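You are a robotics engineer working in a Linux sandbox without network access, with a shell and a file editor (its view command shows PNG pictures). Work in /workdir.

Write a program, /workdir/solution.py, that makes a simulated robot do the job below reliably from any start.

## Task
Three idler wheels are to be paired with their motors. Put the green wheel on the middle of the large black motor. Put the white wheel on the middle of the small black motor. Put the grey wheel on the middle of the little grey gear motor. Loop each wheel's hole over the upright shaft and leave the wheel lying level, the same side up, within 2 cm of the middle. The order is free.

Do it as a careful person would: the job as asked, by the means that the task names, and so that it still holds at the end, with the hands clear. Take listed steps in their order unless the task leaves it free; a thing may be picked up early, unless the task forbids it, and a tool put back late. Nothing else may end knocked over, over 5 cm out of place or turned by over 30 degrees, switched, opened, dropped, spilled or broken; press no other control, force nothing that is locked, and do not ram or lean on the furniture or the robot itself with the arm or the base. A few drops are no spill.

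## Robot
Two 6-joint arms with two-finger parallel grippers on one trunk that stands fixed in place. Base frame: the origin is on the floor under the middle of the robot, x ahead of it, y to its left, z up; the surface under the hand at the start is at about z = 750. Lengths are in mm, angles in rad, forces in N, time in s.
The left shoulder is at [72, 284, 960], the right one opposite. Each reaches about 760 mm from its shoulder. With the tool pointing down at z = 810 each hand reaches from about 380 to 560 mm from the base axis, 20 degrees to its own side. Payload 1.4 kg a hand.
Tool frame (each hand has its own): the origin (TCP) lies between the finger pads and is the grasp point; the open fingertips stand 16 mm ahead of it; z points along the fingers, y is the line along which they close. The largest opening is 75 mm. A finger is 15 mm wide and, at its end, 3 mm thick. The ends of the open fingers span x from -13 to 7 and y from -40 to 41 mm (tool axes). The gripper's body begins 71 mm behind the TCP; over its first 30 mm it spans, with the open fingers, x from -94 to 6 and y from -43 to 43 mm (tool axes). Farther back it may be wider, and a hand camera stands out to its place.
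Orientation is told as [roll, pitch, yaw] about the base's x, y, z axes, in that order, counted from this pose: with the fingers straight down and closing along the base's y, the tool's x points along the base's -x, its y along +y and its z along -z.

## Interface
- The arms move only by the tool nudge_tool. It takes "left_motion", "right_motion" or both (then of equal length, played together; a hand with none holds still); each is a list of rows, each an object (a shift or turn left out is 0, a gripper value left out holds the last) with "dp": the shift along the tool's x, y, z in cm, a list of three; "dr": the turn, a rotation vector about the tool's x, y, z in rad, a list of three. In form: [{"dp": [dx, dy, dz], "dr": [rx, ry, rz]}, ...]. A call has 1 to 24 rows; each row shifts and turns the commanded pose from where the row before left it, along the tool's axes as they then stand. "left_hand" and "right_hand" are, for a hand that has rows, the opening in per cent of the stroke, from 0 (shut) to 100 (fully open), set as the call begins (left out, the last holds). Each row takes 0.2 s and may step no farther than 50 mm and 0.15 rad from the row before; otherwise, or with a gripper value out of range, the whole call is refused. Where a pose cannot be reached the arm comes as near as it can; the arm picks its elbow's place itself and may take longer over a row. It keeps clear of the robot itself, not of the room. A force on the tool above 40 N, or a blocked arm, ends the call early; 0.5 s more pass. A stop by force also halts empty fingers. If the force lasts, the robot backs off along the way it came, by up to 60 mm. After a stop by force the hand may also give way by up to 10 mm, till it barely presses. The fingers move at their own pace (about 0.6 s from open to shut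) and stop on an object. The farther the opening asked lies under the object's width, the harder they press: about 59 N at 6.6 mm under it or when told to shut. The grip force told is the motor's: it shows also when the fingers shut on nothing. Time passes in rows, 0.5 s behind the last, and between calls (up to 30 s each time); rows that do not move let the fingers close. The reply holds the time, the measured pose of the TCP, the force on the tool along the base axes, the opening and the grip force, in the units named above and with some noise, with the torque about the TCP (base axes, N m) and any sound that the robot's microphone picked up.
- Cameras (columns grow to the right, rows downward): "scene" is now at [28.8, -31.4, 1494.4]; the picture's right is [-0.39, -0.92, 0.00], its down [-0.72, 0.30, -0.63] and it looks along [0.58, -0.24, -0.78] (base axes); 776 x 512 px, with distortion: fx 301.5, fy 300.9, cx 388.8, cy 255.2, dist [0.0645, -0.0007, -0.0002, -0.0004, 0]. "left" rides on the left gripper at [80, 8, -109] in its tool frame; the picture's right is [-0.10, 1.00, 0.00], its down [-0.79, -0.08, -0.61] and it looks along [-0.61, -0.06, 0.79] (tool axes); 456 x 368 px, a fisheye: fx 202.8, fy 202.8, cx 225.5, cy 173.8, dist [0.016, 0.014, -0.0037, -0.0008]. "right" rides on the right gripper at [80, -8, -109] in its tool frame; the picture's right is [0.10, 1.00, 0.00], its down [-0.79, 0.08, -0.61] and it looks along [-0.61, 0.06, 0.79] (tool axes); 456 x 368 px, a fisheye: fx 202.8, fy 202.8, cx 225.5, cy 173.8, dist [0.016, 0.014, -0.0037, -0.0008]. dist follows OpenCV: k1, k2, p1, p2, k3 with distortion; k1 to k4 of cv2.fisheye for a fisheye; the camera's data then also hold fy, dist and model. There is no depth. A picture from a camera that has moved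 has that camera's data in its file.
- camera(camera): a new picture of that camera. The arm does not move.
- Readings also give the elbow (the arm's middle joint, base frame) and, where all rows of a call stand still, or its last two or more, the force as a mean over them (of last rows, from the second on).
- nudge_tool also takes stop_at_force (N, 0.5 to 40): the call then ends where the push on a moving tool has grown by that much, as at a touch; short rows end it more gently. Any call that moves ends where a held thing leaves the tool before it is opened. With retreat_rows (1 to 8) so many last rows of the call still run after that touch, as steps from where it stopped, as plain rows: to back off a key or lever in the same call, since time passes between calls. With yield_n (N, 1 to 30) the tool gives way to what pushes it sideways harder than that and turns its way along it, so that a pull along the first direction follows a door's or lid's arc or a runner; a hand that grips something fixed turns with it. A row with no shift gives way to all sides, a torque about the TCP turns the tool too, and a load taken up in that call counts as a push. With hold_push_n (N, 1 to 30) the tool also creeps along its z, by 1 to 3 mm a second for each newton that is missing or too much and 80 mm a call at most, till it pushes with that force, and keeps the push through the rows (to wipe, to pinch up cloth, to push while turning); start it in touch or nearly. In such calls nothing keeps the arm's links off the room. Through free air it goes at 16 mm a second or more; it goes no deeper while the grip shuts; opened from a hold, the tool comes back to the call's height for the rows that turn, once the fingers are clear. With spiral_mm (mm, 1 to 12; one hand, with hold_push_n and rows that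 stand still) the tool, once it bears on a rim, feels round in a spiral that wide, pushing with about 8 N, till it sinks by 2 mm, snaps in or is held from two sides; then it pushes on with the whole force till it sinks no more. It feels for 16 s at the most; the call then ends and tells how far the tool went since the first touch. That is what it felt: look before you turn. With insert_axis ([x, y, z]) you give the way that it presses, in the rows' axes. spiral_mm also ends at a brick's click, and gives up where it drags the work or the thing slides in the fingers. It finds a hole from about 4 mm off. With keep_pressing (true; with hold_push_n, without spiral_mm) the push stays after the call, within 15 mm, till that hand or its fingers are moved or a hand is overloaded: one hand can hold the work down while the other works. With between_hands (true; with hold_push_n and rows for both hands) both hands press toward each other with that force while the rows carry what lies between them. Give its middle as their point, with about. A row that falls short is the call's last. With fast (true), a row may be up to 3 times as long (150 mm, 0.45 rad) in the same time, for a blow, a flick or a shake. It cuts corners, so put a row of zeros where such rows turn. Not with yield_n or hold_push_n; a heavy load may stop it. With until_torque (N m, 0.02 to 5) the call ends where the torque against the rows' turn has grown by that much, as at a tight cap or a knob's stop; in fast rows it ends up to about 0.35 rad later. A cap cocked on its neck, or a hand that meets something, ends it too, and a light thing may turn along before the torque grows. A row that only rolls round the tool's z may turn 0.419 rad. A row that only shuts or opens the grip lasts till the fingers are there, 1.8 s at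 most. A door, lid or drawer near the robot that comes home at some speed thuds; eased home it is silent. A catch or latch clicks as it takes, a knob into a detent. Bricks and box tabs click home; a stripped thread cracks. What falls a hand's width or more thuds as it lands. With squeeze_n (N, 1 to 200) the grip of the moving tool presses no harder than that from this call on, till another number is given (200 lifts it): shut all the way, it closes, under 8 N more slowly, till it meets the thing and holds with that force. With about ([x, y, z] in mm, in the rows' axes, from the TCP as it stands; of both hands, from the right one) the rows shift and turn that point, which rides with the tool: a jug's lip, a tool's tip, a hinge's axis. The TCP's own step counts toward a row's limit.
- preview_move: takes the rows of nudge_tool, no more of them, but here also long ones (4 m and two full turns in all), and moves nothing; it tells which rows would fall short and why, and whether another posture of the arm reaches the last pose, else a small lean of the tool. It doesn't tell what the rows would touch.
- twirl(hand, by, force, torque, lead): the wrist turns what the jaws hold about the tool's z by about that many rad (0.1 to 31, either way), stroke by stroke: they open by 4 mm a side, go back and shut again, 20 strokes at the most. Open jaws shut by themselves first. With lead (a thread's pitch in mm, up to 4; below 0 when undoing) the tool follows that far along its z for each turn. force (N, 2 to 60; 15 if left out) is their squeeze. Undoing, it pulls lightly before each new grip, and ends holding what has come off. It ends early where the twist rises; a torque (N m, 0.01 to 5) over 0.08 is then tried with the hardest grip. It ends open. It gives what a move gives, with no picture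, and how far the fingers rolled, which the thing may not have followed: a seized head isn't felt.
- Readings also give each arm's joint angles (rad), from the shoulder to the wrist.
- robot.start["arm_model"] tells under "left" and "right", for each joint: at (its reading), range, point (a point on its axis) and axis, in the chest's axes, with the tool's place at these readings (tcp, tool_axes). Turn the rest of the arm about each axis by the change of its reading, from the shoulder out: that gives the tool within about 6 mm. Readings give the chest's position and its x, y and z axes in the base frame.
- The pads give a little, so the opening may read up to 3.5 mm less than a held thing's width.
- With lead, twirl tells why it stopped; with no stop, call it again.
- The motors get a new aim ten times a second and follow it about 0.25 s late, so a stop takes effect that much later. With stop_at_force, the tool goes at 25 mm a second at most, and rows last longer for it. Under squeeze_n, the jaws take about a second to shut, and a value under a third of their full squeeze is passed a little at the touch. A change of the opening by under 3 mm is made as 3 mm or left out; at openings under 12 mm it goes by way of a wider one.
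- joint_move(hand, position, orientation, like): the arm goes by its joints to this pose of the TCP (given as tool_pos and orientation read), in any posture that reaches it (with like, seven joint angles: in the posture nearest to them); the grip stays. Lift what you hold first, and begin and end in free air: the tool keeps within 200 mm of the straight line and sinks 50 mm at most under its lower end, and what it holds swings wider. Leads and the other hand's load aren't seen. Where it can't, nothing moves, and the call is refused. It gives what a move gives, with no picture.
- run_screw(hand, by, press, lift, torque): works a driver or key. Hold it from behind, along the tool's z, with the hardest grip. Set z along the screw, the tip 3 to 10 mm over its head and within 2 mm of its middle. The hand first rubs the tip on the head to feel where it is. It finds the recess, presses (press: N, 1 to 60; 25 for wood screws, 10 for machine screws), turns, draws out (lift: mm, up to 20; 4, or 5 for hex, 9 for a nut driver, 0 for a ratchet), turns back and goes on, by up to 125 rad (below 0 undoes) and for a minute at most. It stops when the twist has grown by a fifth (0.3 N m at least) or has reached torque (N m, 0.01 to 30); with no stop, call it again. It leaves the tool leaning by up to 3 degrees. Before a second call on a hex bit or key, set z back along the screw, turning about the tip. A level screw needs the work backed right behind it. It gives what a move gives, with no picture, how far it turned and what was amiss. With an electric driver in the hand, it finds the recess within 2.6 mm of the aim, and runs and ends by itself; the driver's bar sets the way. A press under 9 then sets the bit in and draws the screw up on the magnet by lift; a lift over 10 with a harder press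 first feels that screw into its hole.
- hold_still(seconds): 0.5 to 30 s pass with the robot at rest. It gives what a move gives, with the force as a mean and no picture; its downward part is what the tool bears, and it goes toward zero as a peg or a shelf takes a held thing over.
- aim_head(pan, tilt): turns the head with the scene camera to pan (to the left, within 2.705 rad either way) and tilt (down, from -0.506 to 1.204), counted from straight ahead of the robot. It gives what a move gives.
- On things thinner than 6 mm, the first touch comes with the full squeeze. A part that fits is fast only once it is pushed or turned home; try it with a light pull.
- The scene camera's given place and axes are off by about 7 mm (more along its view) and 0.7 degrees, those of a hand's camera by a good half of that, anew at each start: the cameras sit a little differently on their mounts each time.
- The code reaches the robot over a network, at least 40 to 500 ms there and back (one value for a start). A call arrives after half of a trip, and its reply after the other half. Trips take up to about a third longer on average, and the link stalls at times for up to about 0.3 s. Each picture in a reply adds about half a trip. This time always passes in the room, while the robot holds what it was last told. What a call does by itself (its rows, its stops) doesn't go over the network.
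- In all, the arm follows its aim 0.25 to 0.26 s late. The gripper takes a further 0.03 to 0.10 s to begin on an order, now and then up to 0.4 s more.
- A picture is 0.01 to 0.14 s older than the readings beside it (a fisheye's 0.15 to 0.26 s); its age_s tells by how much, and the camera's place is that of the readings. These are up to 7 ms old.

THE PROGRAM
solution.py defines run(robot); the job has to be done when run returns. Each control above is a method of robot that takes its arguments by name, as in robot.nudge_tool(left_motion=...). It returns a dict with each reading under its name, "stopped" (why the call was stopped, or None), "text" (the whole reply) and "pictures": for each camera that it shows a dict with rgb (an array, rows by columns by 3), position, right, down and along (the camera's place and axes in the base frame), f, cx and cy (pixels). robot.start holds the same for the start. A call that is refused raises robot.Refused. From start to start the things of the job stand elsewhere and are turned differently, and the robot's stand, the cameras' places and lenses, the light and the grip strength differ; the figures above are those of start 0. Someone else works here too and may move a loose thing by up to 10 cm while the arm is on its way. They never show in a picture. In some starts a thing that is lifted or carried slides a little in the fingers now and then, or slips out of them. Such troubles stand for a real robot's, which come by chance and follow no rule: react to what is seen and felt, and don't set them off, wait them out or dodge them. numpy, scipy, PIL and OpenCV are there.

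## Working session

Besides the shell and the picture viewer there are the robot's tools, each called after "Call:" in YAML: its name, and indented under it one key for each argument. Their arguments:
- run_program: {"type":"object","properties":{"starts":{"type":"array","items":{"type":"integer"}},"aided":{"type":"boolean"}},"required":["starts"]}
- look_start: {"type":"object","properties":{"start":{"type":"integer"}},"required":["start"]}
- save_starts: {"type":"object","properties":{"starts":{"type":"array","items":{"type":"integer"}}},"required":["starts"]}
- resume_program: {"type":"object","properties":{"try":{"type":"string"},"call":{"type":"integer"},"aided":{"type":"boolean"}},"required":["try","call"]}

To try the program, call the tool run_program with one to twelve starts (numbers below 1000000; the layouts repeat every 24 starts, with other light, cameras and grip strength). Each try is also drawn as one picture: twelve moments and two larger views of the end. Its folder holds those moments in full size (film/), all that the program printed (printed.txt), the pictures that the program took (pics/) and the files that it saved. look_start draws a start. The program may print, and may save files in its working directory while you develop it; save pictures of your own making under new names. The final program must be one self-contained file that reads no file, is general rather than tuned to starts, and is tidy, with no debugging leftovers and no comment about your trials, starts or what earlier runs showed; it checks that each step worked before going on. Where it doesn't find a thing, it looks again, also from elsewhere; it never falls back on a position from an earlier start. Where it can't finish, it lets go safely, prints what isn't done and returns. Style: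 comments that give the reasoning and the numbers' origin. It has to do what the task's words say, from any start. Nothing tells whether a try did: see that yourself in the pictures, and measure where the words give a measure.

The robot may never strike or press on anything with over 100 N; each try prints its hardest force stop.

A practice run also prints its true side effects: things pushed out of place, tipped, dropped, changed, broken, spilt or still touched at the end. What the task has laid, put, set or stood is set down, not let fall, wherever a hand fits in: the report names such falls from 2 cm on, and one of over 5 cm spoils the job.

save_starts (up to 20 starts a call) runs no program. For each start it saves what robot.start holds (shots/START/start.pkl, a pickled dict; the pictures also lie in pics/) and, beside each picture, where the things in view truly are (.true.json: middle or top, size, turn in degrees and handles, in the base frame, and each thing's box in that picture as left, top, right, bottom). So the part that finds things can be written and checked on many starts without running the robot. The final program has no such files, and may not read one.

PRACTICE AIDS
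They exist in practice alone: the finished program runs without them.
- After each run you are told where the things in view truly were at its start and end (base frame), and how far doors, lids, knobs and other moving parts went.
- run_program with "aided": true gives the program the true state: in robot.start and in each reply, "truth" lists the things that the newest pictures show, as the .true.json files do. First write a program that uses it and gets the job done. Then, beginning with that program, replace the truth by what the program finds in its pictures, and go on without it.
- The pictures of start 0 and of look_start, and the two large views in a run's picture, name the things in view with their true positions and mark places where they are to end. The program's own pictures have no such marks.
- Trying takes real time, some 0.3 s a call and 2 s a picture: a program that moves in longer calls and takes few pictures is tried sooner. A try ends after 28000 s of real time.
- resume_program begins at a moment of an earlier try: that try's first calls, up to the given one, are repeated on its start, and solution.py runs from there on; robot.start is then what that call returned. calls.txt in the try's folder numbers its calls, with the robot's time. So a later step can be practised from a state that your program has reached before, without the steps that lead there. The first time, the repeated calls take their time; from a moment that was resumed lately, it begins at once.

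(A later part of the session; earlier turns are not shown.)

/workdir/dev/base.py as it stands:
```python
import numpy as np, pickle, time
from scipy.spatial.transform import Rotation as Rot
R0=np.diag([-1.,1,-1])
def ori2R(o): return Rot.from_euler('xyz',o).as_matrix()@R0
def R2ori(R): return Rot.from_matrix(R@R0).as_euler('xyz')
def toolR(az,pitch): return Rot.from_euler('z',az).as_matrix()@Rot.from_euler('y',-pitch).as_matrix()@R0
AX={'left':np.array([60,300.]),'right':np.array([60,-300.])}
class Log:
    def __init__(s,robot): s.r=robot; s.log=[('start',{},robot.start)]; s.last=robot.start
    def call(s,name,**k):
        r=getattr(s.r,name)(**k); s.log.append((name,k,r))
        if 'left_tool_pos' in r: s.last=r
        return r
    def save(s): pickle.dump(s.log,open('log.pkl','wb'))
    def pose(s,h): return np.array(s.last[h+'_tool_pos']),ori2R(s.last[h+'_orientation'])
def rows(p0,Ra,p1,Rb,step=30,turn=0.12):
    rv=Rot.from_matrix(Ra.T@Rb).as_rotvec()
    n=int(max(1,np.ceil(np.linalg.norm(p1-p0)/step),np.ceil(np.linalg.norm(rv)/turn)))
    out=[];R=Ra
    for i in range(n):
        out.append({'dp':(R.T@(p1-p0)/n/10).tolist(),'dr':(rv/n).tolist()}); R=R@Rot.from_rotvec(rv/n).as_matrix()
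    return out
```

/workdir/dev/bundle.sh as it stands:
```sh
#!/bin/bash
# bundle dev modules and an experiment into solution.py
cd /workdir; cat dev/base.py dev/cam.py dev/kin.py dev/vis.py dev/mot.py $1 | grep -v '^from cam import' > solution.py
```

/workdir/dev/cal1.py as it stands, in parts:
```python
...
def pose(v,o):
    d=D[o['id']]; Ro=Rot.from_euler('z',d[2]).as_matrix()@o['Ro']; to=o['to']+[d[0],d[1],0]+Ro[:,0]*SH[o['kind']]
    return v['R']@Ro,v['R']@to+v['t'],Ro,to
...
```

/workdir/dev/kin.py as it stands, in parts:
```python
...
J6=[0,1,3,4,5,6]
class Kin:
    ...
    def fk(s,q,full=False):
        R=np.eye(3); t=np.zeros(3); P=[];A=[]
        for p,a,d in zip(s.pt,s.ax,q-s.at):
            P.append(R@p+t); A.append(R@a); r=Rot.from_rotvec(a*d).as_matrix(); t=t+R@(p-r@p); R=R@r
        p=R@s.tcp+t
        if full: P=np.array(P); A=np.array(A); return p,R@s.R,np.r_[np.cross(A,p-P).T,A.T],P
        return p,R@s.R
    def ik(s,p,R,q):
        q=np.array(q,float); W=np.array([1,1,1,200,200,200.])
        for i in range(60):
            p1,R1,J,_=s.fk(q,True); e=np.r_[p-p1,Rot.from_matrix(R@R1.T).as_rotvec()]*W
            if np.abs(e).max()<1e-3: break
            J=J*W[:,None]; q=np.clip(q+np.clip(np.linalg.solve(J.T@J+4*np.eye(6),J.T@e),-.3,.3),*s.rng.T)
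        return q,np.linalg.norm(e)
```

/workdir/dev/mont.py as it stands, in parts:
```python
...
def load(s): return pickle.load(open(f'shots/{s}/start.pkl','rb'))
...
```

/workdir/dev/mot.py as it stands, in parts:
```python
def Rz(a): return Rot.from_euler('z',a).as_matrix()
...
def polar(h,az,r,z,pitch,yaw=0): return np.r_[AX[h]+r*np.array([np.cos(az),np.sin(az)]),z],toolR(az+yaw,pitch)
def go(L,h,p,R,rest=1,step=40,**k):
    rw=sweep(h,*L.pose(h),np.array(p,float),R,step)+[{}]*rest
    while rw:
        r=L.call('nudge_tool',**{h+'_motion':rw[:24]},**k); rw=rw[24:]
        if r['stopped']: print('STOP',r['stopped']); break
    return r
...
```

Call:
run_program:
  starts: [10,8]
  aided: true

```text
start 10: the program ran to its end; ended at 239 s after 213 calls; force stops 0; side effects: none; picture: runs/009_start10/film.png
truly, at the start (base frame, mm): green idler wheel middle [626.0, -183.0, 756.0], turned 142.0 degrees; large stepper motor middle [325.0, -214.0, 775.0], turned -119.0 degrees; white idler wheel middle [383.0, 134.0, 756.0], turned 134.0 degrees; small stepper motor marked x middle [629.0, 80.0, 770.0], turned -137.0 degrees; grey idler wheel middle [538.0, 216.0, 756.0], turned 91.0 degrees; small gear motor middle [703.0, 145.0, 763.0], turned -32.0 degrees; tight bore of the white idler wheel middle [383.0, 134.0, 758.0], slid to 0.0 (shut 0.0, open 5.0); boom upper link middle [562.0, -539.0, 987.0], turned to -0.0 degrees (shut 0.0, open 20.0); black cable clip middle [384.0, -8.0, 755.0], turned 63.0 degrees; boom forearm middle [567.0, -508.0, 1056.0], turned to 0.0 degrees (shut 0.0, open 25.0); boom signal wire middle [585.0, -433.0, 980.0]; boom servo wire middle [597.0, -438.0, 966.0]; boom turntable middle [607.0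, -449.0, 852.0], turned to -0.0 degrees (shut 0.0, open 20.0); brown prototype board middle [400.0, -66.0, 752.0], turned 59.0 degrees; bottle cap middle [360.0, -800.0, 966.0], turned 90.0 degrees; boom video cable middle [631.0, -444.0, 980.0]
truly, at the end (base frame, mm): green idler wheel middle [626.0, -183.0, 756.0], turned 142.0 degrees; large stepper motor middle [325.0, -214.0, 775.0], turned -119.0 degrees; white idler wheel middle [383.0, 134.0, 756.0], turned 134.0 degrees; small stepper motor marked x middle [629.0, 80.0, 770.0], turned -137.0 degrees; grey idler wheel middle [538.0, 216.0, 756.0], turned 91.0 degrees; small gear motor middle [703.0, 145.0, 763.0], turned -32.0 degrees; gear motor shaft middle [704.0, 146.0, 783.0], turned to 0.0 degrees (shut 0.0, open 360.0); press ram middle [740.0, 390.0, 903.0], slid to 0.0 (shut 0.0, open 34.0); mug middle [820.0, 210.0, 797.0], turned 60.0 degrees; press lever middle [666.0, 430.0, 1031.0], turned to -0.0 degrees (shut 0.0, open 125.0); tight bore of the white idler wheel middle [383.0, 134.0, 758.0], slid to 0.0 (shut 0.0, open 5.0); large stepper motor shaft middle [327.0, -210.0, 809.0], turned to 0.0 degrees (shut 0.0, open 360.0); black cable clip middle [384.0, -8.0, 755.0], turned 63.0 degrees; boom upper link middle [562.0, -539.0, 987.0], turned to -0.0 degrees (shut 0.0, open 20.0); parts scale middle [875.0, 10.0, 759.0], turned 90.0 degrees; boom forearm middle [567.0, -508.0, 1056.0], turned to 0.0 degrees (shut 0.0, open 25.0)
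truly, parts that move: tight bore of the white idler wheel slides from 0 (shut) to 5 (open) mm: 0 at the start, 0 to 0 on the way, 0 at the end; boom upper link turns from 0 (shut) to 20 (open) degrees: -0 at the start, -0 to -0 on the way, -0 at the end; boom forearm turns from 0 (shut) to 25 (open) degrees: 0 at the start, 0 to 0 on the way, 0 at the end; boom turntable turns from 0 (shut) to 20 (open) degrees: -0 at the start, -0 to -0 on the way, -0 at the end; large stepper motor shaft turns from 0 (shut) to 360 (open) degrees: 0 at the start, 0 to 0 on the way, 0 at the end; gear motor shaft turns from 0 (shut) to 360 (open) degrees: 0 at the start, 0 to 0 on the way, 0 at the end; press lever turns from 0 (shut) to 125 (open) degrees: -0 at the start, -0 to -0 on the way, -0 at the end; press ram slides from 0 (shut) to 34 (open) mm: 0 at the start, 0 to 0 on the way, 0 at the end
pose 655 0.75
 ramp j 2 0.25 [ 0.63 -0.69 -1.6  -1.49 -1.09 -1.32] others [0.11 5.61 3.78 0.11 0.11]
 ramp j 4 0.12 [ 0.4   0.4   1.2   1.2   0.29 -0.23 -1.09 -1.49  0.4   0.57 -0.4  -0.29 -1.2  -1.2 ] others [0.06 2.29 5.04 0.11 0.  ]
 ramp j 3 0.12 [1.49 1.78 4.98 3.09 3.09 7.91 3.27 3.5  4.01 0.97 0.69 0.86 0.86 1.6 ] others [0.17 2.46 3.61 0.11 0.11]
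 ramp j 5 0.08 [0.   0.   0.   0.8  0.69 0.8  0.69 0.69 0.69 0.69 0.69 0.69] others [0.06 1.72 6.88 3.38 0.11]
 ramp j 1 0.06 [0.   0.17 0.17 0.17 0.17 0.17 0.29 0.29 0.46 0.46] others [0.29 2.12 0.92 0.11 0.11]
 cycle j 4 [-2.29  0.99  1.4  -1.39  0.69  1.16 -0.31] others [0.11 1.72 3.61 0.17 0.11]
 cycle j 3 [-2.12 -4.63 -4.38 -3.28 -2.41 -2.68 -1.29] others [0.11 1.78 2.52 0.11 0.17]
 cycle j 5 [-0.23 -0.21  0.09 -0.53 -0.11 -0.1  -0.43] others [0.11 2.69 4.7  2.41 0.  ]
pose 560 0.55
 ramp j 2 0.25 [0.46 0.46 0.86 1.09 1.38 1.49] others [0.11 0.29 0.92 0.   0.  ]
 ramp j 4 0.12 [-0.11 -0.11  0.4   0.4   0.4   0.4   0.23  0.23  0.52  0.52  0.52  1.03  1.03  1.03] others [0.11 0.11 0.63 0.   0.06]
 ramp j 3 0.12 [0.   0.   0.52 0.52 0.74 0.74 0.74 1.03 1.03 1.15 1.32 1.32 1.32 1.55] others [0.11 0.11 0.74 0.   0.23]
 ramp j 5 0.08 [0.11 0.11 0.   0.   0.   0.4  0.4  0.4  0.4  0.92 0.92 0.92] others [0.11 0.11 0.29 0.29 0.06]
 ramp j 1 0.06 [0.11 0.11 0.17 0.17 0.17 0.4  0.52 0.52 0.52 0.57] others [0.   0.17 0.11 0.   0.17]
 cycle j 4 [-1.15 -0.9  -0.43 -0.53 -0.74 -0.84 -0.6 ] others [0.17 0.23 0.8  0.29 0.  ]
 cycle j 3 [ 0.4  -0.79 -0.2  -0.82 -0.51 -0.5   0.09] others [0.06 0.17 0.46 0.   0.06]
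 cycle j 5 [-0.17 -0.39 -0.49 -0.3  -0.51  0.02 -0.37] others [0.06 0.06 0.69 0.52 0.17]

start 8: the program ran to its end; ended at 236 s after 213 calls; force stops 1, the hardest at 40 N; side effects: none; picture: runs/009_start8/film.png
truly, at the start (base frame, mm): green idler wheel middle [628.0, -147.0, 756.0], turned -99.0 degrees; large stepper motor middle [406.0, -163.0, 775.0], turned -172.0 degrees; white idler wheel middle [560.0, 163.0, 756.0], turned 68.0 degrees; small stepper motor marked x middle [713.0, 26.0, 770.0], turned -74.0 degrees; grey idler wheel middle [565.0, 412.0, 756.0], turned 122.0 degrees; small gear motor middle [647.0, 179.0, 763.0], turned -37.0 degrees; boom upper link middle [612.0, -539.0, 987.0], turned to -0.0 degrees (shut 0.0, open 20.0); boom signal wire middle [635.0, -433.0, 980.0]; boom forearm middle [617.0, -508.0, 1056.0], turned to 0.0 degrees (shut 0.0, open 25.0); boom servo wire middle [647.0, -438.0, 966.0]; black cable clip middle [434.0, 66.0, 755.0], turned 63.0 degrees; boom turntable middle [657.0, -449.0, 852.0], turned to -0.0 degrees (shut 0.0, open 20.0); boom video cable middle [681.0, -444.0, 980.0]; black base cable middle [648.0, -534.0, 781.0]; water bottle middle [410.0, -800.0, 854.0], turned 90.0 degrees; brown prototype board middle [450.0, 8.0, 752.0], turned 59.0 degrees
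truly, at the end (base frame, mm): green idler wheel middle [628.0, -147.0, 756.0], turned -99.0 degrees; large stepper motor middle [406.0, -163.0, 775.0], turned -172.0 degrees; white idler wheel middle [560.0, 163.0, 756.0], turned 68.0 degrees; small stepper motor marked x middle [713.0, 26.0, 770.0], turned -74.0 degrees; grey idler wheel middle [565.0, 412.0, 756.0], turned 122.0 degrees; small gear motor middle [647.0, 179.0, 763.0], turned -37.0 degrees; gear motor shaft middle [648.0, 180.0, 783.0], turned to 0.0 degrees (shut 0.0, open 360.0); press ram middle [790.0, 390.0, 903.0], slid to 0.0 (shut 0.0, open 34.0); mug middle [870.0, 210.0, 797.0], turned 60.0 degrees; black cable clip middle [434.0, 66.0, 755.0], turned 63.0 degrees; press lever middle [716.0, 430.0, 1031.0], turned to -0.0 degrees (shut 0.0, open 125.0); brown prototype board middle [450.0, 8.0, 752.0], turned 59.0 degrees; yellow motor strap middle [448.0, -68.0, 752.0], turned 63.0 degrees; parts scale middle [925.0, 10.0, 759.0], turned 90.0 degrees; tight bore of the green idler wheel middle [628.0, -147.0, 758.0], slid to 0.0 (shut 0.0, open 5.0); large stepper motor shaft middle [410.0, -163.0, 809.0], turned to 0.0 degrees (shut 0.0, open 360.0)
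truly, parts that move: boom upper link turns from 0 (shut) to 20 (open) degrees: -0 at the start, -0 to -0 on the way, -0 at the end; boom forearm turns from 0 (shut) to 25 (open) degrees: 0 at the start, 0 to 0 on the way, 0 at the end; boom turntable turns from 0 (shut) to 20 (open) degrees: -0 at the start, -0 to -0 on the way, -0 at the end; gear motor shaft turns from 0 (shut) to 360 (open) degrees: 0 at the start, 0 to 0 on the way, 0 at the end; press lever turns from 0 (shut) to 125 (open) degrees: -0 at the start, -0 to -0 on the way, -0 at the end; large stepper motor shaft turns from 0 (shut) to 360 (open) degrees: 0 at the start, 0 to 0 on the way, 0 at the end; press ram slides from 0 (shut) to 34 (open) mm: 0 at the start, 0 to 0 on the way, 0 at the end; parts scale tare button slides from 0 (shut) to 2 (open) mm: -0 at the start, -0 to -0 on the way, -0 at the end
pose 655 0.75
 ramp j 2 0.25 [ 0.69  2.29 -0.11 -0.74 -0.74 -0.34] others [0.23 8.48 2.12 0.11 0.  ]
 ramp j 4 0.12 [ 0.29 -0.34 -1.09 -0.63 -0.4  -0.52  0.46  0.17  0.17  0.57  0.57  0.57  0.46  0.46] others [0.11 0.8  2.41 0.11 0.  ]
 ramp j 3 0.12 [1.78 0.86 2.06 2.41 2.29 2.98 1.49 2.46 2.18 2.29 2.06 2.98 4.18 4.18] others [0.23 1.38 1.15 0.11 0.  ]
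 ramp j 5 0.08 [0.11 0.   0.   0.   0.   0.34 0.34 0.34 0.34 0.34 0.92 0.92] others [0.11 1.26 2.41 1.09 0.  ]
 ramp j 1 0.06 [0.   0.   0.   0.11 0.11 0.11 0.17 0.29 0.29 0.4 ] others [0.4  2.23 1.32 0.4  0.11]
 cycle j 4 [0.69 0.47 0.49 0.79 0.86 1.39 1.  ] others [0.11 1.6  2.86 0.11 0.11]
 cycle j 3 [ 1.09 -0.73  0.32  1.08  0.98 -0.33 -0.6 ] others [0.06 1.2  0.69 0.   0.  ]
 cycle j 5 [-0.52 -0.5  -0.72 -0.41 -0.57 -0.27 -0.71] others [0.11 1.03 1.83 0.8  0.17]
pose 560 0.55
 ramp j 2 0.25 [0.46 0.97 1.09 1.26 1.26 1.6 ] others [0.   0.29 0.29 0.   0.  ]
 ramp j 4 0.12 [ 0.   -0.11 -0.17  0.8   0.8   0.8   0.69  0.4   0.29  0.29  1.43  1.32  1.2   1.2 ] others [0.06 0.11 0.92 0.11 0.  ]
 ramp j 3 0.12 [ 0.    0.    0.52  0.69 -0.11  0.11  0.52  0.63  0.63  0.8   0.8   0.8   0.92  1.09] others [0.17 0.11 0.69 0.11 0.  ]
 ramp j 5 0.08 [0.   0.   0.   0.   0.   0.11 0.11 0.11 0.11 0.11 0.57 0.69] others [0.11 0.06 0.74 0.69 0.11]
 ramp j 1 0.06 [0.   0.   0.   0.06 0.06 0.17 0.17 0.17 0.29 0.29] others [0.06 0.52 0.23 0.29 0.11]
 cycle j 4 [-0.52 -0.21 -0.43 -0.19 -0.11  0.19 -0.43] others [0.17 0.06 0.8  0.34 0.  ]
 cycle j 3 [-0.29 -0.39  0.03 -0.41 -0.8  -0.79 -1.  ] others [0.11 0.23 0.63 0.11 0.06]
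 cycle j 5 [-0.52 -0.67 -0.49 -0.59 -0.8  -0.5  -0.2 ] others [0.11 0.11 0.4  0.52 0.11]
```

```bash
cd /workdir; cat > dev/rep2.py <<'E'
import pickle,sys
sys.path.insert(0,'dev')
from base import *; from kin import *
np.set_printoptions(precision=2,suppress=True,linewidth=200)
run=sys.argv[1]; log=pickle.load(open(run+'/log.pkl','rb')); a,b=int(sys.argv[2]),int(sys.argv[3])
h='left'; K=Kin(log[0][2],h); p=np.array(log[0][2][h+'_tool_pos']); R=ori2R(log[0][2][h+'_orientation'])
for i,(n,k,r) in enumerate(log):
    if n!='nudge_tool' or h+'_motion' not in k: continue
    for row in k[h+'_motion']:
        p=p+R@np.array(row.get('dp',[0,0,0]))*10; R=R@Rot.from_rotvec(row.get('dr',[0,0,0])).as_matrix()
    q=np.array(r[h+'_joint angles'])[J6]
    if a<=i<b: print(i,len(k[h+'_motion']),'cmd',p,np.degrees(R2ori(R))[1].round(2),'got',r[h+'_tool_pos'],np.degrees(r[h+'_orientation'][1]).round(2),np.degrees(q[1:4]).round(1),r[h+'_ft_force'],r['clock'],r['stopped'] or '', [x for x in r if 'short' in x])
E
python dev/rep2.py runs/009_start10 3 56; python - <<'E'
import pickle
log=pickle.load(open('/workdir/runs/009_start8/log.pkl','rb'))
for i,(n,k,r) in enumerate(log):
    if r.get('stopped'): print(i,r['text'][:900])
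E
```

```text
3 8 cmd [710.64 234.97 904.79] -43.72 got [701.3, 234.8, 905.3] -43.03 [70.7 18.3 48. ] [-3.7, 0.3, 0.9] 6.7  []
4 6 cmd [721.5  234.83 869.62] -43.66 got [711.5, 235.6, 864.9] -42.69 [76.9 15.  45.4] [1.3, -0.4, -0.7] 8.5  []
5 1 cmd [721.13 234.86 866.85] -43.41 got [709.6, 234.3, 854.2] -41.71 [77.5 15.8 45. ] [3.4, -0.6, -1.8] 9.3  []
6 1 cmd [720.75 234.9  864.07] -43.16 got [710.8, 235.0, 855.2] -42.23 [76.2 18.5 43.1] [5.6, -0.4, -2.2] 10.1  []
7 1 cmd [720.34 234.94 861.3 ] -42.91 got [709.7, 235.2, 853.5] -41.88 [75.3 20.6 42.2] [-1.9, -0.5, 0.3] 10.9  []
8 1 cmd [719.93 234.98 858.53] -42.66 got [713.1, 234.3, 863.5] -43.2 [75.4 18.7 42.7] [-3.1, 0.9, 0.8] 11.7  []
9 1 cmd [719.48 235.02 855.75] -42.41 got [710.7, 234.8, 854.8] -42.11 [75.8 19.4 42.7] [-6.9, 0.7, 1.3] 12.5  []
10 1 cmd [719.04 235.07 852.99] -42.16 got [711.5, 235.1, 851.1] -42.17 [75.6 20.6 41.6] [2.8, 0.1, -0.5] 13.4  []
11 3 cmd [721.74 234.78 869.62] -43.66 got [713.2, 235.4, 870.9] -43.49 [75.4 17.1 44. ] [-3.6, 1.2, 1.7] 14.6  []
12 1 cmd [721.31 234.82 869.34] -43.54 got [715.4, 235.5, 881.0] -44.58 [75.2 15.9 44.4] [-2.9, 0.1, 2.1] 15.4  []
13 1 cmd [720.89 234.86 869.06] -43.42 got [715.4, 235.5, 881.0] -44.58 [75.2 15.9 44.4] [-2.5, 0.1, 2.0] 16.2  []
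14 1 cmd [720.46 234.91 868.78] -43.3 got [711.7, 235.2, 869.2] -42.97 [76.3 15.5 45.2] [1.3, -0.4, -1.1] 17.0  []
15 1 cmd [720.03 234.95 868.5 ] -43.18 got [711.3, 235.6, 867.9] -42.8 [76.3 15.7 45.2] [1.2, -0.4, -0.3] 17.8  []
16 1 cmd [719.6  234.99 868.23] -43.06 got [708.6, 235.1, 859.5] -41.83 [75.8 18.1 44.3] [6.3, -0.8, -2.0] 18.7  []
17 1 cmd [719.17 235.03 867.95] -42.94 got [708.0, 235.5, 856.3] -41.6 [75.7 18.9 43.8] [4.2, 0.0, -1.8] 19.5  []
18 1 cmd [718.74 235.07 867.67] -42.82 got [707.5, 235.7, 858.2] -41.6 [74.5 21.  42.9] [-6.0, -0.4, -0.3] 20.3  []
19 1 cmd [718.31 235.11 867.4 ] -42.7 got [707.8, 235.8, 858.5] -41.83 [74.2 21.6 42.5] [4.1, -0.7, -0.5] 21.1  []
20 1 cmd [717.88 235.15 867.13] -42.58 got [710.4, 236.5, 871.9] -42.91 [74.7 18.1 44.4] [-5.1, 0.3, 2.1] 21.9  []
21 1 cmd [717.45 235.19 866.85] -42.46 got [710.8, 236.1, 873.5] -43.09 [74.8 17.6 44.6] [-0.5, 0.3, 0.4] 22.8  []
22 1 cmd [717.02 235.24 866.58] -42.34 got [707.7, 236.0, 862.1] -41.77 [74.5 20.1 43.6] [4.4, 0.0, -0.5] 23.6  []
23 1 cmd [716.59 235.28 866.31] -42.22 got [707.6, 236.0, 861.7] -41.65 [74.5 20.1 43.7] [2.0, -0.9, -0.8] 24.4  []
24 1 cmd [716.16 235.32 866.04] -42.1 got [706.6, 236.4, 865.1] -41.94 [73.2 22.1 42.8] [-7.6, 0.2, 0.0] 25.4  []
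25 1 cmd [715.72 235.36 865.77] -41.98 got [706.8, 236.1, 865.7] -41.94 [73.1 22.1 42.8] [-2.9, -0.2, -0.2] 26.2  []
26 3 cmd [721.76 234.78 869.58] -43.66 got [714.3, 234.3, 871.8] -43.83 [75.7 16.6 43.9] [5.3, -0.4, -1.9] 27.4  []
27 1 cmd [721.44 234.81 868.79] -43.54 got [711.6, 236.4, 860.8] -42.63 [75.8 18.1 43.5] [6.1, -1.1, -2.4] 28.2  []
28 1 cmd [721.11 234.85 867.99] -43.42 got [710.9, 236.0, 858.5] -42.28 [75.9 18.4 43.5] [3.3, -1.2, -1.1] 29.1  []
29 1 cmd [720.78 234.88 867.19] -43.3 got [709.7, 235.7, 859.4] -42.28 [74.2 21.6 42. ] [-7.4, 1.5, 0.6] 29.9  []
30 1 cmd [720.44 234.92 866.39] -43.18 got [711.6, 235.7, 866.5] -42.91 [74.5 19.7 42.9] [-4.7, -0.9, 0.3] 30.7  []
31 1 cmd [720.1  234.95 865.59] -43.06 got [711.7, 235.7, 866.9] -43.03 [74.5 19.7 42.8] [0.7, -0.2, 0.1] 31.5  []
32 1 cmd [719.76 234.98 864.79] -42.94 got [708.6, 235.7, 855.5] -42.11 [73.2 24.5 40.3] [1.6, 0.2, -1.7] 32.4  []
33 1 cmd [719.39 235.02 863.99] -42.82 got [710.4, 235.9, 865.3] -42.74 [74.4 19.9 43. ] [0.3, -0.2, 0.0] 33.2  []
34 1 cmd [719.05 235.06 863.2 ] -42.7 got [710.4, 234.9, 865.1] -42.69 [74.4 20.1 42.9] [1.4, 0.0, 0.5] 34.0  []
35 1 cmd [718.71 235.09 862.4 ] -42.58 got [710.2, 234.9, 863.2] -42.51 [74.3 20.6 42.6] [1.9, -1.0, 0.4] 34.8  []
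36 1 cmd [718.36 235.13 861.61] -42.46 got [710.9, 234.4, 867.5] -42.8 [75.4 17.6 44.2] [-6.9, 1.1, 1.9] 35.8  []
37 1 cmd [718.02 235.16 860.82] -42.34 got [712.1, 235.6, 868.1] -43.09 [75.6 17.3 44.1] [-3.3, 0.2, 0.5] 36.6  []
38 1 cmd [717.68 235.2  860.03] -42.22 got [709.9, 235.8, 859.8] -42.11 [76.1 17.5 44.3] [1.9, -0.3, -0.2] 37.4  []
39 1 cmd [717.34 235.23 859.24] -42.1 got [709.8, 235.9, 859.7] -42.11 [76.1 17.5 44.3] [2.9, 0.3, 0.2] 38.2  []
40 1 cmd [717.   235.27 858.45] -41.98 got [708.9, 236.2, 855.1] -41.6 [76.2 18.2 44. ] [2.8, -1.3, -0.2] 39.0  []
41 3 cmd [721.72 234.79 869.54] -43.66 got [714.9, 235.2, 877.4] -44.29 [75.1 16.6 44. ] [-3.8, 1.6, 1.1] 40.2  []
42 1 cmd [721.74 235.02 869.54] -43.66 got [715.0, 235.5, 877.4] -44.29 [75.3 16.3 44.1] [-2.4, -0.4, 1.5] 41.0  []
43 1 cmd [721.77 235.25 869.54] -43.66 got [713.5, 235.8, 871.2] -43.49 [75.9 16.  44.5] [1.5, -0.1, 0.8] 41.8  []
44 1 cmd [721.79 235.48 869.54] -43.66 got [709.9, 236.4, 859.0] -42.11 [76.  17.8 44.1] [2.9, -0.4, -1.5] 42.7  []
45 1 cmd [721.81 235.72 869.54] -43.66 got [710.2, 237.1, 859.5] -42.23 [75.9 18.2 43.8] [-1.3, -0.4, -0.8] 43.5  []
46 1 cmd [721.83 235.95 869.54] -43.66 got [710.3, 237.0, 859.6] -42.23 [75.8 18.2 43.8] [-0.4, 0.5, -0.7] 44.3  []
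47 1 cmd [721.85 236.18 869.54] -43.66 got [710.7, 236.8, 859.0] -42.28 [75.7 18.6 43.4] [4.3, -0.9, -1.3] 45.1  []
48 1 cmd [721.88 236.41 869.55] -43.66 got [710.8, 237.0, 859.0] -42.28 [75.7 18.6 43.4] [3.9, -0.6, -2.2] 45.9  []
49 1 cmd [721.9  236.64 869.55] -43.66 got [709.7, 237.6, 857.7] -42.23 [73.8 22.7 41.2] [3.0, -0.5, 0.0] 46.7  []
50 1 cmd [721.92 236.87 869.55] -43.66 got [710.2, 237.8, 858.4] -42.4 [73.4 23.5 40.6] [8.4, -1.0, -1.2] 47.6  []
51 1 cmd [721.94 237.1  869.55] -43.66 got [710.1, 237.8, 858.1] -42.4 [73.4 23.5 40.6] [4.8, -1.3, -2.3] 48.4  []
52 1 cmd [721.96 237.33 869.56] -43.66 got [710.1, 237.8, 858.1] -42.4 [73.4 23.5 40.6] [4.9, -1.6, -0.2] 49.2  []
53 1 cmd [721.98 237.57 869.56] -43.66 got [710.3, 238.0, 858.6] -42.4 [73.7 23.  40.9] [-0.7, 0.0, -2.1] 50.0  []
54 3 cmd [721.73 234.79 869.53] -43.66 got [710.6, 236.3, 864.5] -42.8 [73.5 22.1 41.7] [-2.0, 0.3, 0.1] 51.2  []
55 1 cmd [721.66 234.11 869.53] -43.66 got [710.6, 236.3, 864.7] -42.8 [73.5 22.1 41.6] [-0.3, 0.4, -0.6] 52.0  []
6 clock: 10.1
left_tool_pos: [682.4, 236.1, 812.6]
left_orientation: [-0.002, -0.59, -0.101]
left_ft_force: [-1.4, -0.1, -3.1]
left_ft_torque: [0.05, 0.07, 0.0]
left_finger_gap: 75.0
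left_gripper_force: 0.1
left_joint angles: [0.101, 1.332, 0.0, 0.424, 0.794, 1.569, 0.0]
left_elbow: [335.0, 271.9, 1022.9]
right_tool_pos: [197.4, -474.5, 979.0]
right_orientation: [-0.007, 0.0, -0.888]
right_ft_force: [0.2, -0.2, 0.5]
right_ft_torque: [0.02, 0.02, 0.0]
right_finger_gap: 75.0
right_gripper_force: 0.1
right_joint angles: [-0.897, -0.023, 0.0, 1.852, 1.312, 1.578, -0.009]
right_elbow: [68.9, -310.9, 1223.8]
left joints allow a turn about the tool's z of: [2.094, -2.094]
chest position: [0.0, -0.0, 959.9]
chest axes: [[1.0, 0.0, 0.0], [0.0, 1.0, 0.0], [0.0, 0.0, 1.0]]
head pan, tilt: [0.414, 0.937]
stops so far: 1, the hardest at 40 N
stopped in row 1 (left hand): the force on the tool passed it
```

```bash
cd /workdir; cat > dev/rep3.py <<'E'
import pickle,sys
sys.path.insert(0,'dev')
from base import *; from kin import *
np.set_printoptions(precision=2,suppress=True,linewidth=200,floatmode='fixed',sign=' ')
run=sys.argv[1]; log=pickle.load(open(run+'/log.pkl','rb')); a,b=int(sys.argv[2]),int(sys.argv[3])
h='left'; K=Kin(log[0][2],h); p=None
for i,(n,k,r) in enumerate(log):
    if n!='nudge_tool' or h+'_motion' not in k or not a<=i<b: continue
    q=np.array(r[h+'_joint angles'])[J6]; pp,RR,J,_=K.fk(q,True)
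    if p is None: p,R,q0=pp,RR,q
    else:
      for row in k[h+'_motion']:
        p=p+R@np.array(row.get('dp',[0,0,0]))*10; R=R@Rot.from_rotvec(row.get('dr',[0,0,0])).as_matrix()
    qc,e=K.ik(p,R,q); tau=J.T@np.r_[np.array(r[h+'_ft_force'])/1000,r[h+'_ft_torque']]
    print(i,'cmd',np.degrees(qc-q0)[:5],'q',np.degrees(q-q0)[:5],'tau',-tau[:5],'dp',np.array(r[h+'_tool_pos'])-p)
E
python dev/rep3.py runs/009_start8 109 162
```

```text
109 cmd [ 0.00  0.00  0.00  0.00  0.00] q [ 0.00  0.00  0.00  0.00  0.00] tau [-0.10  1.47  1.71  1.08  0.07] dp [ 0.27  0.05  0.23]
110 cmd [-0.29  2.69  3.16 -4.94 -0.23] q [-0.34  2.41  3.21 -4.93 -0.06] tau [-0.01  1.49  0.70 -0.02 -0.03] dp [ 0.07  0.28  2.53]
111 cmd [-0.29  2.94  3.16 -4.94 -0.23] q [-0.34  2.86  3.50 -5.10 -0.06] tau [-0.55 -1.38 -2.74 -2.18  0.17] dp [-0.54  0.64 -0.81]
112 cmd [-0.29  3.19  3.16 -4.93 -0.23] q [-0.34  3.38  3.04 -4.81 -0.06] tau [ 0.11 -1.80 -3.52 -2.76 -0.03] dp [-0.34  0.51 -1.96]
113 cmd [-0.29  3.45  3.15 -4.93 -0.23] q [-0.34  3.50  3.04 -4.93 -0.06] tau [-0.04  1.13  0.53 -0.02 -0.01] dp [ 0.57  0.87  0.89]
114 cmd [-0.29  3.70  3.15 -4.93 -0.23] q [-0.34  3.67  3.21 -5.04 -0.06] tau [-0.09 -0.55 -1.55 -1.33  0.01] dp [ 0.10  0.74  0.14]
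115 cmd [-0.29  3.95  3.15 -4.93 -0.23] q [-0.34  3.67  3.21 -5.10 -0.06] tau [-0.29  0.42 -0.07 -0.29  0.06] dp [ 1.03  0.50  2.49]
116 cmd [-0.29  4.20  3.15 -4.93 -0.23] q [-0.34  4.01  3.44 -5.21 -0.06] tau [-0.28 -0.26 -1.40 -1.31  0.09] dp [ 0.18  0.76  1.34]
117 cmd [-0.29  2.73  3.11 -4.91 -0.23] q [-0.40  3.78  3.21 -4.93 -0.17] tau [-0.76  0.30  1.81  1.71  0.19] dp [ -2.25   1.29 -10.94]
118 cmd [-0.29  2.73  3.11 -4.79 -0.23] q [-0.40  3.90  3.21 -4.93 -0.17] tau [-0.12  0.26  0.56  0.46  0.00] dp [ -1.77   1.24 -10.96]
119 cmd [-0.29  2.73  3.11 -4.67 -0.23] q [-0.40  3.90  3.32 -5.04 -0.17] tau [-0.22  0.70  1.46  1.16  0.04] dp [ -1.40   1.49 -11.48]
120 cmd [-0.29  2.73  3.11 -4.55 -0.23] q [-0.40  3.90  3.50 -5.10 -0.17] tau [-0.54  0.65  1.63  1.37  0.11] dp [ -1.42   1.25 -12.00]
121 cmd [-0.29  2.73  3.11 -4.43 -0.23] q [-0.40  3.78  3.09 -4.13 -0.06] tau [ 0.32 -1.09 -1.51 -1.03 -0.09] dp [ -2.64   1.50 -10.62]
122 cmd [-0.29  2.73  3.11 -4.31 -0.23] q [-0.40  3.78  3.09 -4.13 -0.06] tau [-0.10 -1.07 -1.50 -1.05  0.01] dp [ -2.17   1.45 -10.34]
123 cmd [-0.29  2.73  3.11 -4.19 -0.23] q [-0.40  3.78  3.04 -4.13 -0.06] tau [-0.41 -0.02  0.74  0.78  0.09] dp [-1.49  1.50 -9.86]
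124 cmd [-0.29  2.73  3.11 -4.07 -0.23] q [-0.40  3.90  3.09 -4.24 -0.06] tau [ 0.05  1.13  1.79  1.29 -0.02] dp [ -1.11   1.45 -10.18]
125 cmd [-0.29  2.73  3.11 -3.95 -0.23] q [-0.34  3.90  3.72 -4.53 -0.06] tau [ 0.13  0.76  1.49  1.17 -0.06] dp [ -2.43   1.20 -13.01]
126 cmd [-0.29  2.73  3.11 -3.83 -0.23] q [-0.40  3.78  4.13 -4.64 -0.17] tau [-0.54 -0.82 -1.57 -1.20  0.08] dp [ -3.16   1.56 -14.53]
127 cmd [-0.29  2.73  3.11 -3.71 -0.23] q [-0.40  3.78  4.13 -4.64 -0.17] tau [-0.21  0.21  0.70  0.61  0.06] dp [ -2.68   1.41 -14.06]
128 cmd [-0.29  2.73  3.10 -3.59 -0.23] q [-0.40  3.67  3.09 -3.50 -0.17] tau [ 0.19  1.18  2.51  2.02 -0.06] dp [-1.90  1.56 -9.08]
129 cmd [-0.29  2.73  3.10 -3.47 -0.23] q [-0.40  3.78  3.21 -3.61 -0.17] tau [-0.42  0.78  1.42  1.10  0.10] dp [-1.42  1.41 -9.71]
130 cmd [-0.29  2.73  3.11 -3.35 -0.23] q [-0.40  3.78  3.50 -3.72 -0.17] tau [-0.32  1.06  1.75  1.30  0.08] dp [ -2.04   1.46 -11.34]
131 cmd [-0.29  2.73  3.10 -3.23 -0.23] q [-0.40  3.78  3.50 -3.72 -0.17] tau [-0.32  0.88  1.67  1.31  0.06] dp [ -1.56   1.52 -11.27]
132 cmd [-0.29  2.73  3.10 -4.92 -0.23] q [-0.40  3.78  3.61 -4.93 -0.17] tau [-0.03 -0.85 -0.82 -0.44 -0.02] dp [ -4.16   1.99 -12.60]
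133 cmd [-0.29  2.73  3.22 -4.92 -0.23] q [-0.40  3.67  3.61 -4.93 -0.06] tau [-0.06  0.61  1.91  1.67  0.00] dp [ -3.32   1.74 -11.40]
134 cmd [-0.29  2.73  3.34 -4.92 -0.23] q [-0.40  3.78  3.61 -4.93 -0.17] tau [-0.14  0.22  0.67  0.57  0.03] dp [ -2.68   1.78 -10.99]
135 cmd [-0.29  2.73  3.46 -4.92 -0.23] q [-0.40  3.78  4.13 -5.39 -0.17] tau [ 0.13  0.56  1.63  1.37 -0.05] dp [ -2.63   1.73 -12.49]
136 cmd [-0.29  2.73  3.59 -4.92 -0.23] q [-0.40  3.78  4.30 -5.61 -0.06] tau [ 0.12  1.02  2.15  1.72 -0.04] dp [ -2.48   1.47 -12.88]
137 cmd [-0.29  2.73  3.71 -4.92 -0.23] q [-0.40  3.67  3.50 -4.53 -0.17] tau [-0.77  0.29  1.51  1.38  0.23] dp [-2.13  1.92 -8.38]
138 cmd [-0.29  2.73  3.83 -4.92 -0.23] q [-0.40  3.67  3.72 -4.93 -0.17] tau [-0.13  1.00  1.55  1.09  0.05] dp [-0.98  1.66 -8.58]
139 cmd [-0.29  2.73  3.95 -4.92 -0.23] q [-0.40  3.78  4.13 -5.21 -0.17] tau [ 0.12  0.80  1.54  1.18 -0.05] dp [-1.43  1.81 -9.98]
140 cmd [-0.29  2.73  4.07 -4.92 -0.23] q [-0.34  3.78  4.24 -4.93 -0.06] tau [ 0.08 -1.98 -3.18 -2.31 -0.05] dp [ -2.48   1.15 -10.28]
141 cmd [-0.29  2.73  4.19 -4.92 -0.23] q [-0.23  3.78  4.24 -4.93 -0.06] tau [ 0.15  0.24 -0.23 -0.38 -0.04] dp [-1.82  0.40 -9.58]
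142 cmd [-0.29  2.73  4.31 -4.92 -0.23] q [-0.34  3.78  4.41 -5.10 -0.06] tau [-0.44  1.52  2.39  1.68  0.14] dp [-1.17  0.94 -9.49]
143 cmd [-0.29  2.73  4.43 -4.92 -0.23] q [-0.40  3.78  4.41 -5.10 -0.06] tau [ 0.01  1.02  1.62  1.16 -0.01] dp [-0.71  0.99 -8.99]
144 cmd [-0.29  2.73  4.55 -4.92 -0.23] q [-0.40  3.78  4.41 -4.93 -0.06] tau [-0.07 -0.27  0.00  0.14  0.02] dp [-0.95  1.43 -8.50]
145 cmd [-0.29  2.73  4.67 -4.92 -0.23] q [-0.40  3.78  4.53 -5.04 -0.06] tau [-0.82  0.99  1.60  1.17  0.22] dp [-0.49  1.48 -8.30]
146 cmd [-0.29  2.73  4.79 -4.92 -0.23] q [-0.40  3.78  4.70 -5.04 -0.06] tau [ 0.27 -1.10 -1.78 -1.27 -0.06] dp [-1.03  1.82 -8.91]
147 cmd [-0.29  2.75  3.08 -4.91 -0.23] q [-0.40  3.67  3.44 -5.33 -0.17] tau [-0.23  0.57  1.29  1.06  0.07] dp [-1.22  1.59 -9.76]
148 cmd [-0.29  2.75  3.08 -4.91 -0.15] q [-0.40  3.67  3.44 -5.33 -0.17] tau [ 0.08  0.39  0.95  0.79  0.00] dp [-1.35  1.46 -9.86]
149 cmd [-0.29  2.75  3.08 -4.91 -0.07] q [-0.40  3.67  3.44 -5.33 -0.17] tau [ 0.12  0.72  1.21  0.89 -0.06] dp [-1.37  1.23 -9.86]
150 cmd [-0.29  2.75  3.08 -4.91  0.01] q [-0.52  3.67  3.44 -5.33 -0.17] tau [-0.32  0.14  0.40  0.34  0.09] dp [-1.39  1.30 -9.86]
151 cmd [-0.29  2.75  3.08 -4.91  0.09] q [-0.40  3.67  3.44 -5.33 -0.17] tau [ 0.05  0.02  0.69  0.72 -0.02] dp [-1.41  0.97 -9.86]
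152 cmd [-0.29  2.75  3.08 -4.91  0.17] q [-0.52  3.67  3.44 -5.33 -0.17] tau [-0.28  0.48  0.63  0.42  0.09] dp [-1.44  0.84 -9.86]
153 cmd [-0.29  2.75  3.08 -4.91  0.25] q [-0.52  3.67  3.72 -5.50 -0.06] tau [ 0.58  0.71  1.69  1.41 -0.16] dp [ -2.06   1.11 -11.16]
154 cmd [-0.29  2.75  3.08 -4.91  0.33] q [-0.40  3.67  3.72 -5.50 -0.06] tau [-0.26 -0.78 -0.76 -0.41  0.09] dp [ -2.18   0.77 -11.46]
155 cmd [-0.29  2.75  3.08 -4.91  0.41] q [-0.40  3.61  3.84 -5.39 -0.06] tau [-0.50 -0.66 -0.88 -0.57  0.19] dp [ -3.00   0.54 -11.46]
156 cmd [-0.29  2.75  3.08 -4.91  0.49] q [-0.52  3.61  3.72 -5.39 -0.06] tau [ 0.04 -0.19  0.17  0.26 -0.01] dp [ -2.82   0.41 -11.27]
157 cmd [-0.29  2.75  3.08 -4.91  0.57] q [-0.52  3.61  3.72 -5.33 -0.06] tau [-0.03 -0.85 -1.23 -0.85 -0.01] dp [ -2.84   0.38 -11.27]
158 cmd [-0.29  2.75  3.08 -4.91  0.65] q [-0.52  3.61  2.81 -4.64  0.40] tau [-0.37  0.11  0.81  0.78  0.10] dp [-1.07  1.85 -6.47]
159 cmd [-0.29  2.75  3.08 -4.91  0.73] q [-0.40  3.61  2.69 -4.64  0.52] tau [ 0.09 -0.62 -0.90 -0.64 -0.02] dp [-1.09  1.12 -6.77]
160 cmd [-0.29  2.75  3.08 -4.91 -0.23] q [-0.40  3.61  2.69 -4.81  0.11] tau [-0.43  0.38  0.64  0.47  0.13] dp [-0.22  2.39 -5.95]
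161 cmd [-0.23  2.75  3.08 -4.91 -0.23] q [-0.40  3.61  2.92 -4.81  0.11] tau [ 0.18  1.01  1.53  1.10 -0.07] dp [-0.76  2.68 -7.15]
```

```bash
cd /workdir; cat > dev/exp7.py <<'E'
np.set_printoptions(precision=2,suppress=True,linewidth=250,floatmode='fixed')
def run(robot):
    L=Log(robot); rng=np.random.default_rng(0); h='left'; K=Kin(robot.start,h)
    try:
        go(L,'right',*polar('right',-0.9,220,980,0.0))
        for rad,pi in((560,0.55),(655,0.82)):
            go(L,h,*polar(h,-0.1,400,920,0.5)); go(L,h,*polar(h,-0.1,rad-20,890,pi));  go(L,h,*polar(h,-0.1,rad,850,pi),step=8)
            Q=lambda: np.degrees(np.array(L.last[h+'_joint angles'])[J6]); print('pose',rad,pi,Q()); R=L.pose(h)[1]; F=Rz(-0.1)
            def series(name,f,n):
                q0=Q(); p0=L.pose(h)[0]; o=[]
                for i in range(n): f(); o.append(np.r_[F.T@(L.pose(h)[0]-p0),(Q()-q0)[1:4],L.last[h+'_ft_force'][0]])
                o=np.array(o).T; print(name)
                for nm,v in zip(('r','l','z','j2','j3','j4','fx'),o):
                    if nm in 'r z j3 fx'.split() or name=='lat' and nm=='l': print('  ',nm,v)
            mv=lambda d,rest=0: (lambda: L.call('nudge_tool',**{h+'_motion':[{'dp':(R.T@F@np.array(d)/10).tolist()}]+[{}]*rest}))
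            series('hold',lambda:L.call('hold_still',seconds=1.0),12)
            series('zero',mv([0,0,0]),12)
            series('zero long',mv([0,0,0],8),6)
            series('rad',mv([-.4,0,0]),14)
            series('lat',mv([0,.4,0]),12)
    finally: L.save()
E
dev/bundle.sh dev/exp7.py
```

```text
(no output)
```

Call:
run_program:
  starts: [8]
  aided: true

```text
start 8: the program ran to its end; ended at 142 s after 119 calls; force stops 0; side effects: none; picture: runs/010_start8/film.png
truly, at the start (base frame, mm): green idler wheel middle [628.0, -147.0, 756.0], turned -99.0 degrees; large stepper motor middle [406.0, -163.0, 775.0], turned -172.0 degrees; white idler wheel middle [560.0, 163.0, 756.0], turned 68.0 degrees; small stepper motor marked x middle [713.0, 26.0, 770.0], turned -74.0 degrees; grey idler wheel middle [565.0, 412.0, 756.0], turned 122.0 degrees; small gear motor middle [647.0, 179.0, 763.0], turned -37.0 degrees; boom upper link middle [612.0, -539.0, 987.0], turned to -0.0 degrees (shut 0.0, open 20.0); boom signal wire middle [635.0, -433.0, 980.0]; boom forearm middle [617.0, -508.0, 1056.0], turned to 0.0 degrees (shut 0.0, open 25.0); boom servo wire middle [647.0, -438.0, 966.0]; black cable clip middle [434.0, 66.0, 755.0], turned 63.0 degrees; boom turntable middle [657.0, -449.0, 852.0], turned to -0.0 degrees (shut 0.0, open 20.0); boom video cable middle [681.0, -444.0, 980.0]; black base cable middle [648.0, -534.0, 781.0]; water bottle middle [410.0, -800.0, 854.0], turned 90.0 degrees; brown prototype board middle [450.0, 8.0, 752.0], turned 59.0 degrees
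truly, at the end (base frame, mm): green idler wheel middle [628.0, -147.0, 756.0], turned -99.0 degrees; large stepper motor middle [406.0, -163.0, 775.0], turned -172.0 degrees; white idler wheel middle [560.0, 163.0, 756.0], turned 68.0 degrees; small stepper motor marked x middle [713.0, 26.0, 770.0], turned -74.0 degrees; small gear motor middle [647.0, 179.0, 763.0], turned -37.0 degrees; gear motor shaft middle [648.0, 180.0, 783.0], turned to 0.0 degrees (shut 0.0, open 360.0); mug middle [870.0, 210.0, 797.0], turned 60.0 degrees; press ram middle [790.0, 390.0, 903.0], slid to 0.0 (shut 0.0, open 34.0); press lever middle [716.0, 430.0, 1031.0], turned to -0.0 degrees (shut 0.0, open 125.0); black cable clip middle [434.0, 66.0, 755.0], turned 63.0 degrees; parts scale middle [925.0, 10.0, 759.0], turned 90.0 degrees; ball bearing middle [1015.0, 150.0, 753.0], turned 90.0 degrees; brown prototype board middle [450.0, 8.0, 752.0], turned 59.0 degrees; parts scale tare button middle [1011.0, 65.0, 769.0], slid to -0.0 (shut 0.0, open 2.0); tight bore of the green idler wheel middle [628.0, -147.0, 758.0], slid to 0.0 (shut 0.0, open 5.0); yellow motor strap middle [448.0, -68.0, 752.0], turned 63.0 degrees
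truly, parts that move: boom upper link turns from 0 (shut) to 20 (open) degrees: -0 at the start, -0 to -0 on the way, -0 at the end; boom forearm turns from 0 (shut) to 25 (open) degrees: 0 at the start, 0 to 0 on the way, 0 at the end; boom turntable turns from 0 (shut) to 20 (open) degrees: -0 at the start, -0 to -0 on the way, -0 at the end; gear motor shaft turns from 0 (shut) to 360 (open) degrees: 0 at the start, 0 to 0 on the way, 0 at the end; press lever turns from 0 (shut) to 125 (open) degrees: -0 at the start, -0 to -0 on the way, -0 at the end; large stepper motor shaft turns from 0 (shut) to 360 (open) degrees: 0 at the start, 0 to 0 on the way, 0 at the end; press ram slides from 0 (shut) to 34 (open) mm: 0 at the start, 0 to 0 on the way, 0 at the end; tight bore of the green idler wheel slides from 0 (shut) to 5 (open) mm: 0 at the start, 0 to 0 on the way, 0 at the end
50 -4.20]
zero long
   r [0.10 0.11 0.21 0.21 0.22 0.32]
   z [ 0.00  0.00  0.00 -0.10 -0.10 -0.10]
   j3 [ 0.00 -0.06 -0.06 -0.06 -0.06 -0.06]
   fx [-3.70 -4.30 -4.60 -4.20 -3.40 -3.90]
rad
   r [ 0.00  0.00  0.00 -0.07 -0.51 -1.31 -2.03 -2.94 -3.06 -3.16 -4.67 -4.67 -4.67 -6.30]
   z [  0.10   0.00   0.00   0.10  -0.20  -2.00  -3.00  -4.20  -4.40  -4.40  -7.50  -7.50  -7.50 -10.00]
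   j3 [0.00 0.00 0.00 0.00 0.00 0.46 0.57 0.69 0.74 0.74 1.38 1.38 1.38 1.89]
   fx [-2.10 -3.00 -3.00  7.40  1.70  9.60  3.50  3.70  5.60  3.70  5.50  4.90  4.60  5.90]
lat
   r [ 0.00 -0.26 -0.26 -0.26 -0.11 -0.10 -0.10 -0.13 -0.13 -0.20 -0.29 -0.24]
   l [0.00 0.58 0.58 0.58 1.09 1.00 1.00 1.29 1.29 1.99 1.88 2.39]
   z [0.00 0.10 0.30 0.30 0.10 0.20 0.20 0.30 0.30 0.50 0.20 0.40]
   j3 [0.00 0.00 0.06 0.06 0.06 0.06 0.06 0.06 0.06 0.06 0.06 0.06]
   fx [4.90 4.30 7.00 5.50 3.90 3.90 4.00 4.30 4.10 1.40 0.80 2.60]
pose 655 0.82 [ 5.67 64.52 44.92 23.32 90.01  0.00]
hold
   r [0.11 0.11 0.12 0.22 0.23 0.23 0.23 0.34 0.34 0.34 0.35 0.35]
   z [0.20 0.20 0.20 0.20 0.10 0.10 0.10 0.10 0.10 0.00 0.00 0.00]
   j3 [ 0.00  0.00  0.00  0.00 -0.11 -0.11 -0.11 -0.11 -0.11 -0.11 -0.11 -0.23]
   fx [-9.00 -7.80 -9.80 -7.80 -7.70 -7.60 -7.30 -8.30 -6.50 -6.60 -7.20 -6.40]
zero
   r [0.10 0.10 0.12 0.12 0.12 0.12 0.12 0.12 0.12 0.13 0.13 0.13]
   z [ 0.00  0.00  0.00  0.00  0.00  0.00  0.00  0.00 -0.10 -0.10 -0.10 -0.10]
   j3 [0.00 0.00 0.00 0.00 0.00 0.00 0.00 0.00 0.00 0.00 0.00 0.00]
   fx [-6.10 -7.20 -7.10 -7.00 -6.70 -6.40 -5.50 -6.30 -5.60 -5.80 -6.00 -4.70]
zero long
   r [0.00 0.11 0.11 0.11 0.12 0.12]
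   z [-0.10 -0.10 -0.20 -0.30 -0.30 -0.40]
   j3 [ 0.00 -0.11 -0.11 -0.11 -0.11 -0.11]
   fx [-6.80 -5.90 -6.00 -5.00 -5.30 -4.70]
rad
   r [-0.59 -0.37 -0.47 -2.57 -2.57 -4.88 -4.88 -4.88 -4.97 -6.66 -6.65 -8.69 -8.69 -8.68]
   z [ -0.50  -0.20  -0.40  -5.30  -5.40 -10.60 -10.80 -10.80 -10.80 -15.60 -15.60 -17.60 -17.60 -17.60]
   j3 [ 0.00 -0.06 -0.06  0.52  0.52  1.32  1.32  1.32  1.32  2.12  2.12  2.81  2.81  2.81]
   fx [-8.80 -0.70 -1.20  4.90  3.40  6.80  5.00  4.80  5.50  7.10  6.30  8.90  8.60  8.20]
lat
   r [-0.96 -0.86 -0.86 -0.83 -0.83 -0.77 -0.77 -0.77 -0.60 -0.62 -0.58 -0.55]
   l [0.51 0.52 0.52 1.22 1.22 1.63 1.63 1.63 1.95 2.15 2.76 2.46]
   z [-0.20  0.00  0.00  0.00  0.10  0.20  0.20  0.30  0.30  0.40  0.40  0.60]
   j3 [0.63 0.63 0.63 0.63 0.63 0.63 0.63 0.63 0.63 0.74 0.63 0.63]
   fx [ 5.70  7.10  6.70  2.90  3.20  4.50  3.90  3.20  3.80  1.30 -3.60  1.80]
```

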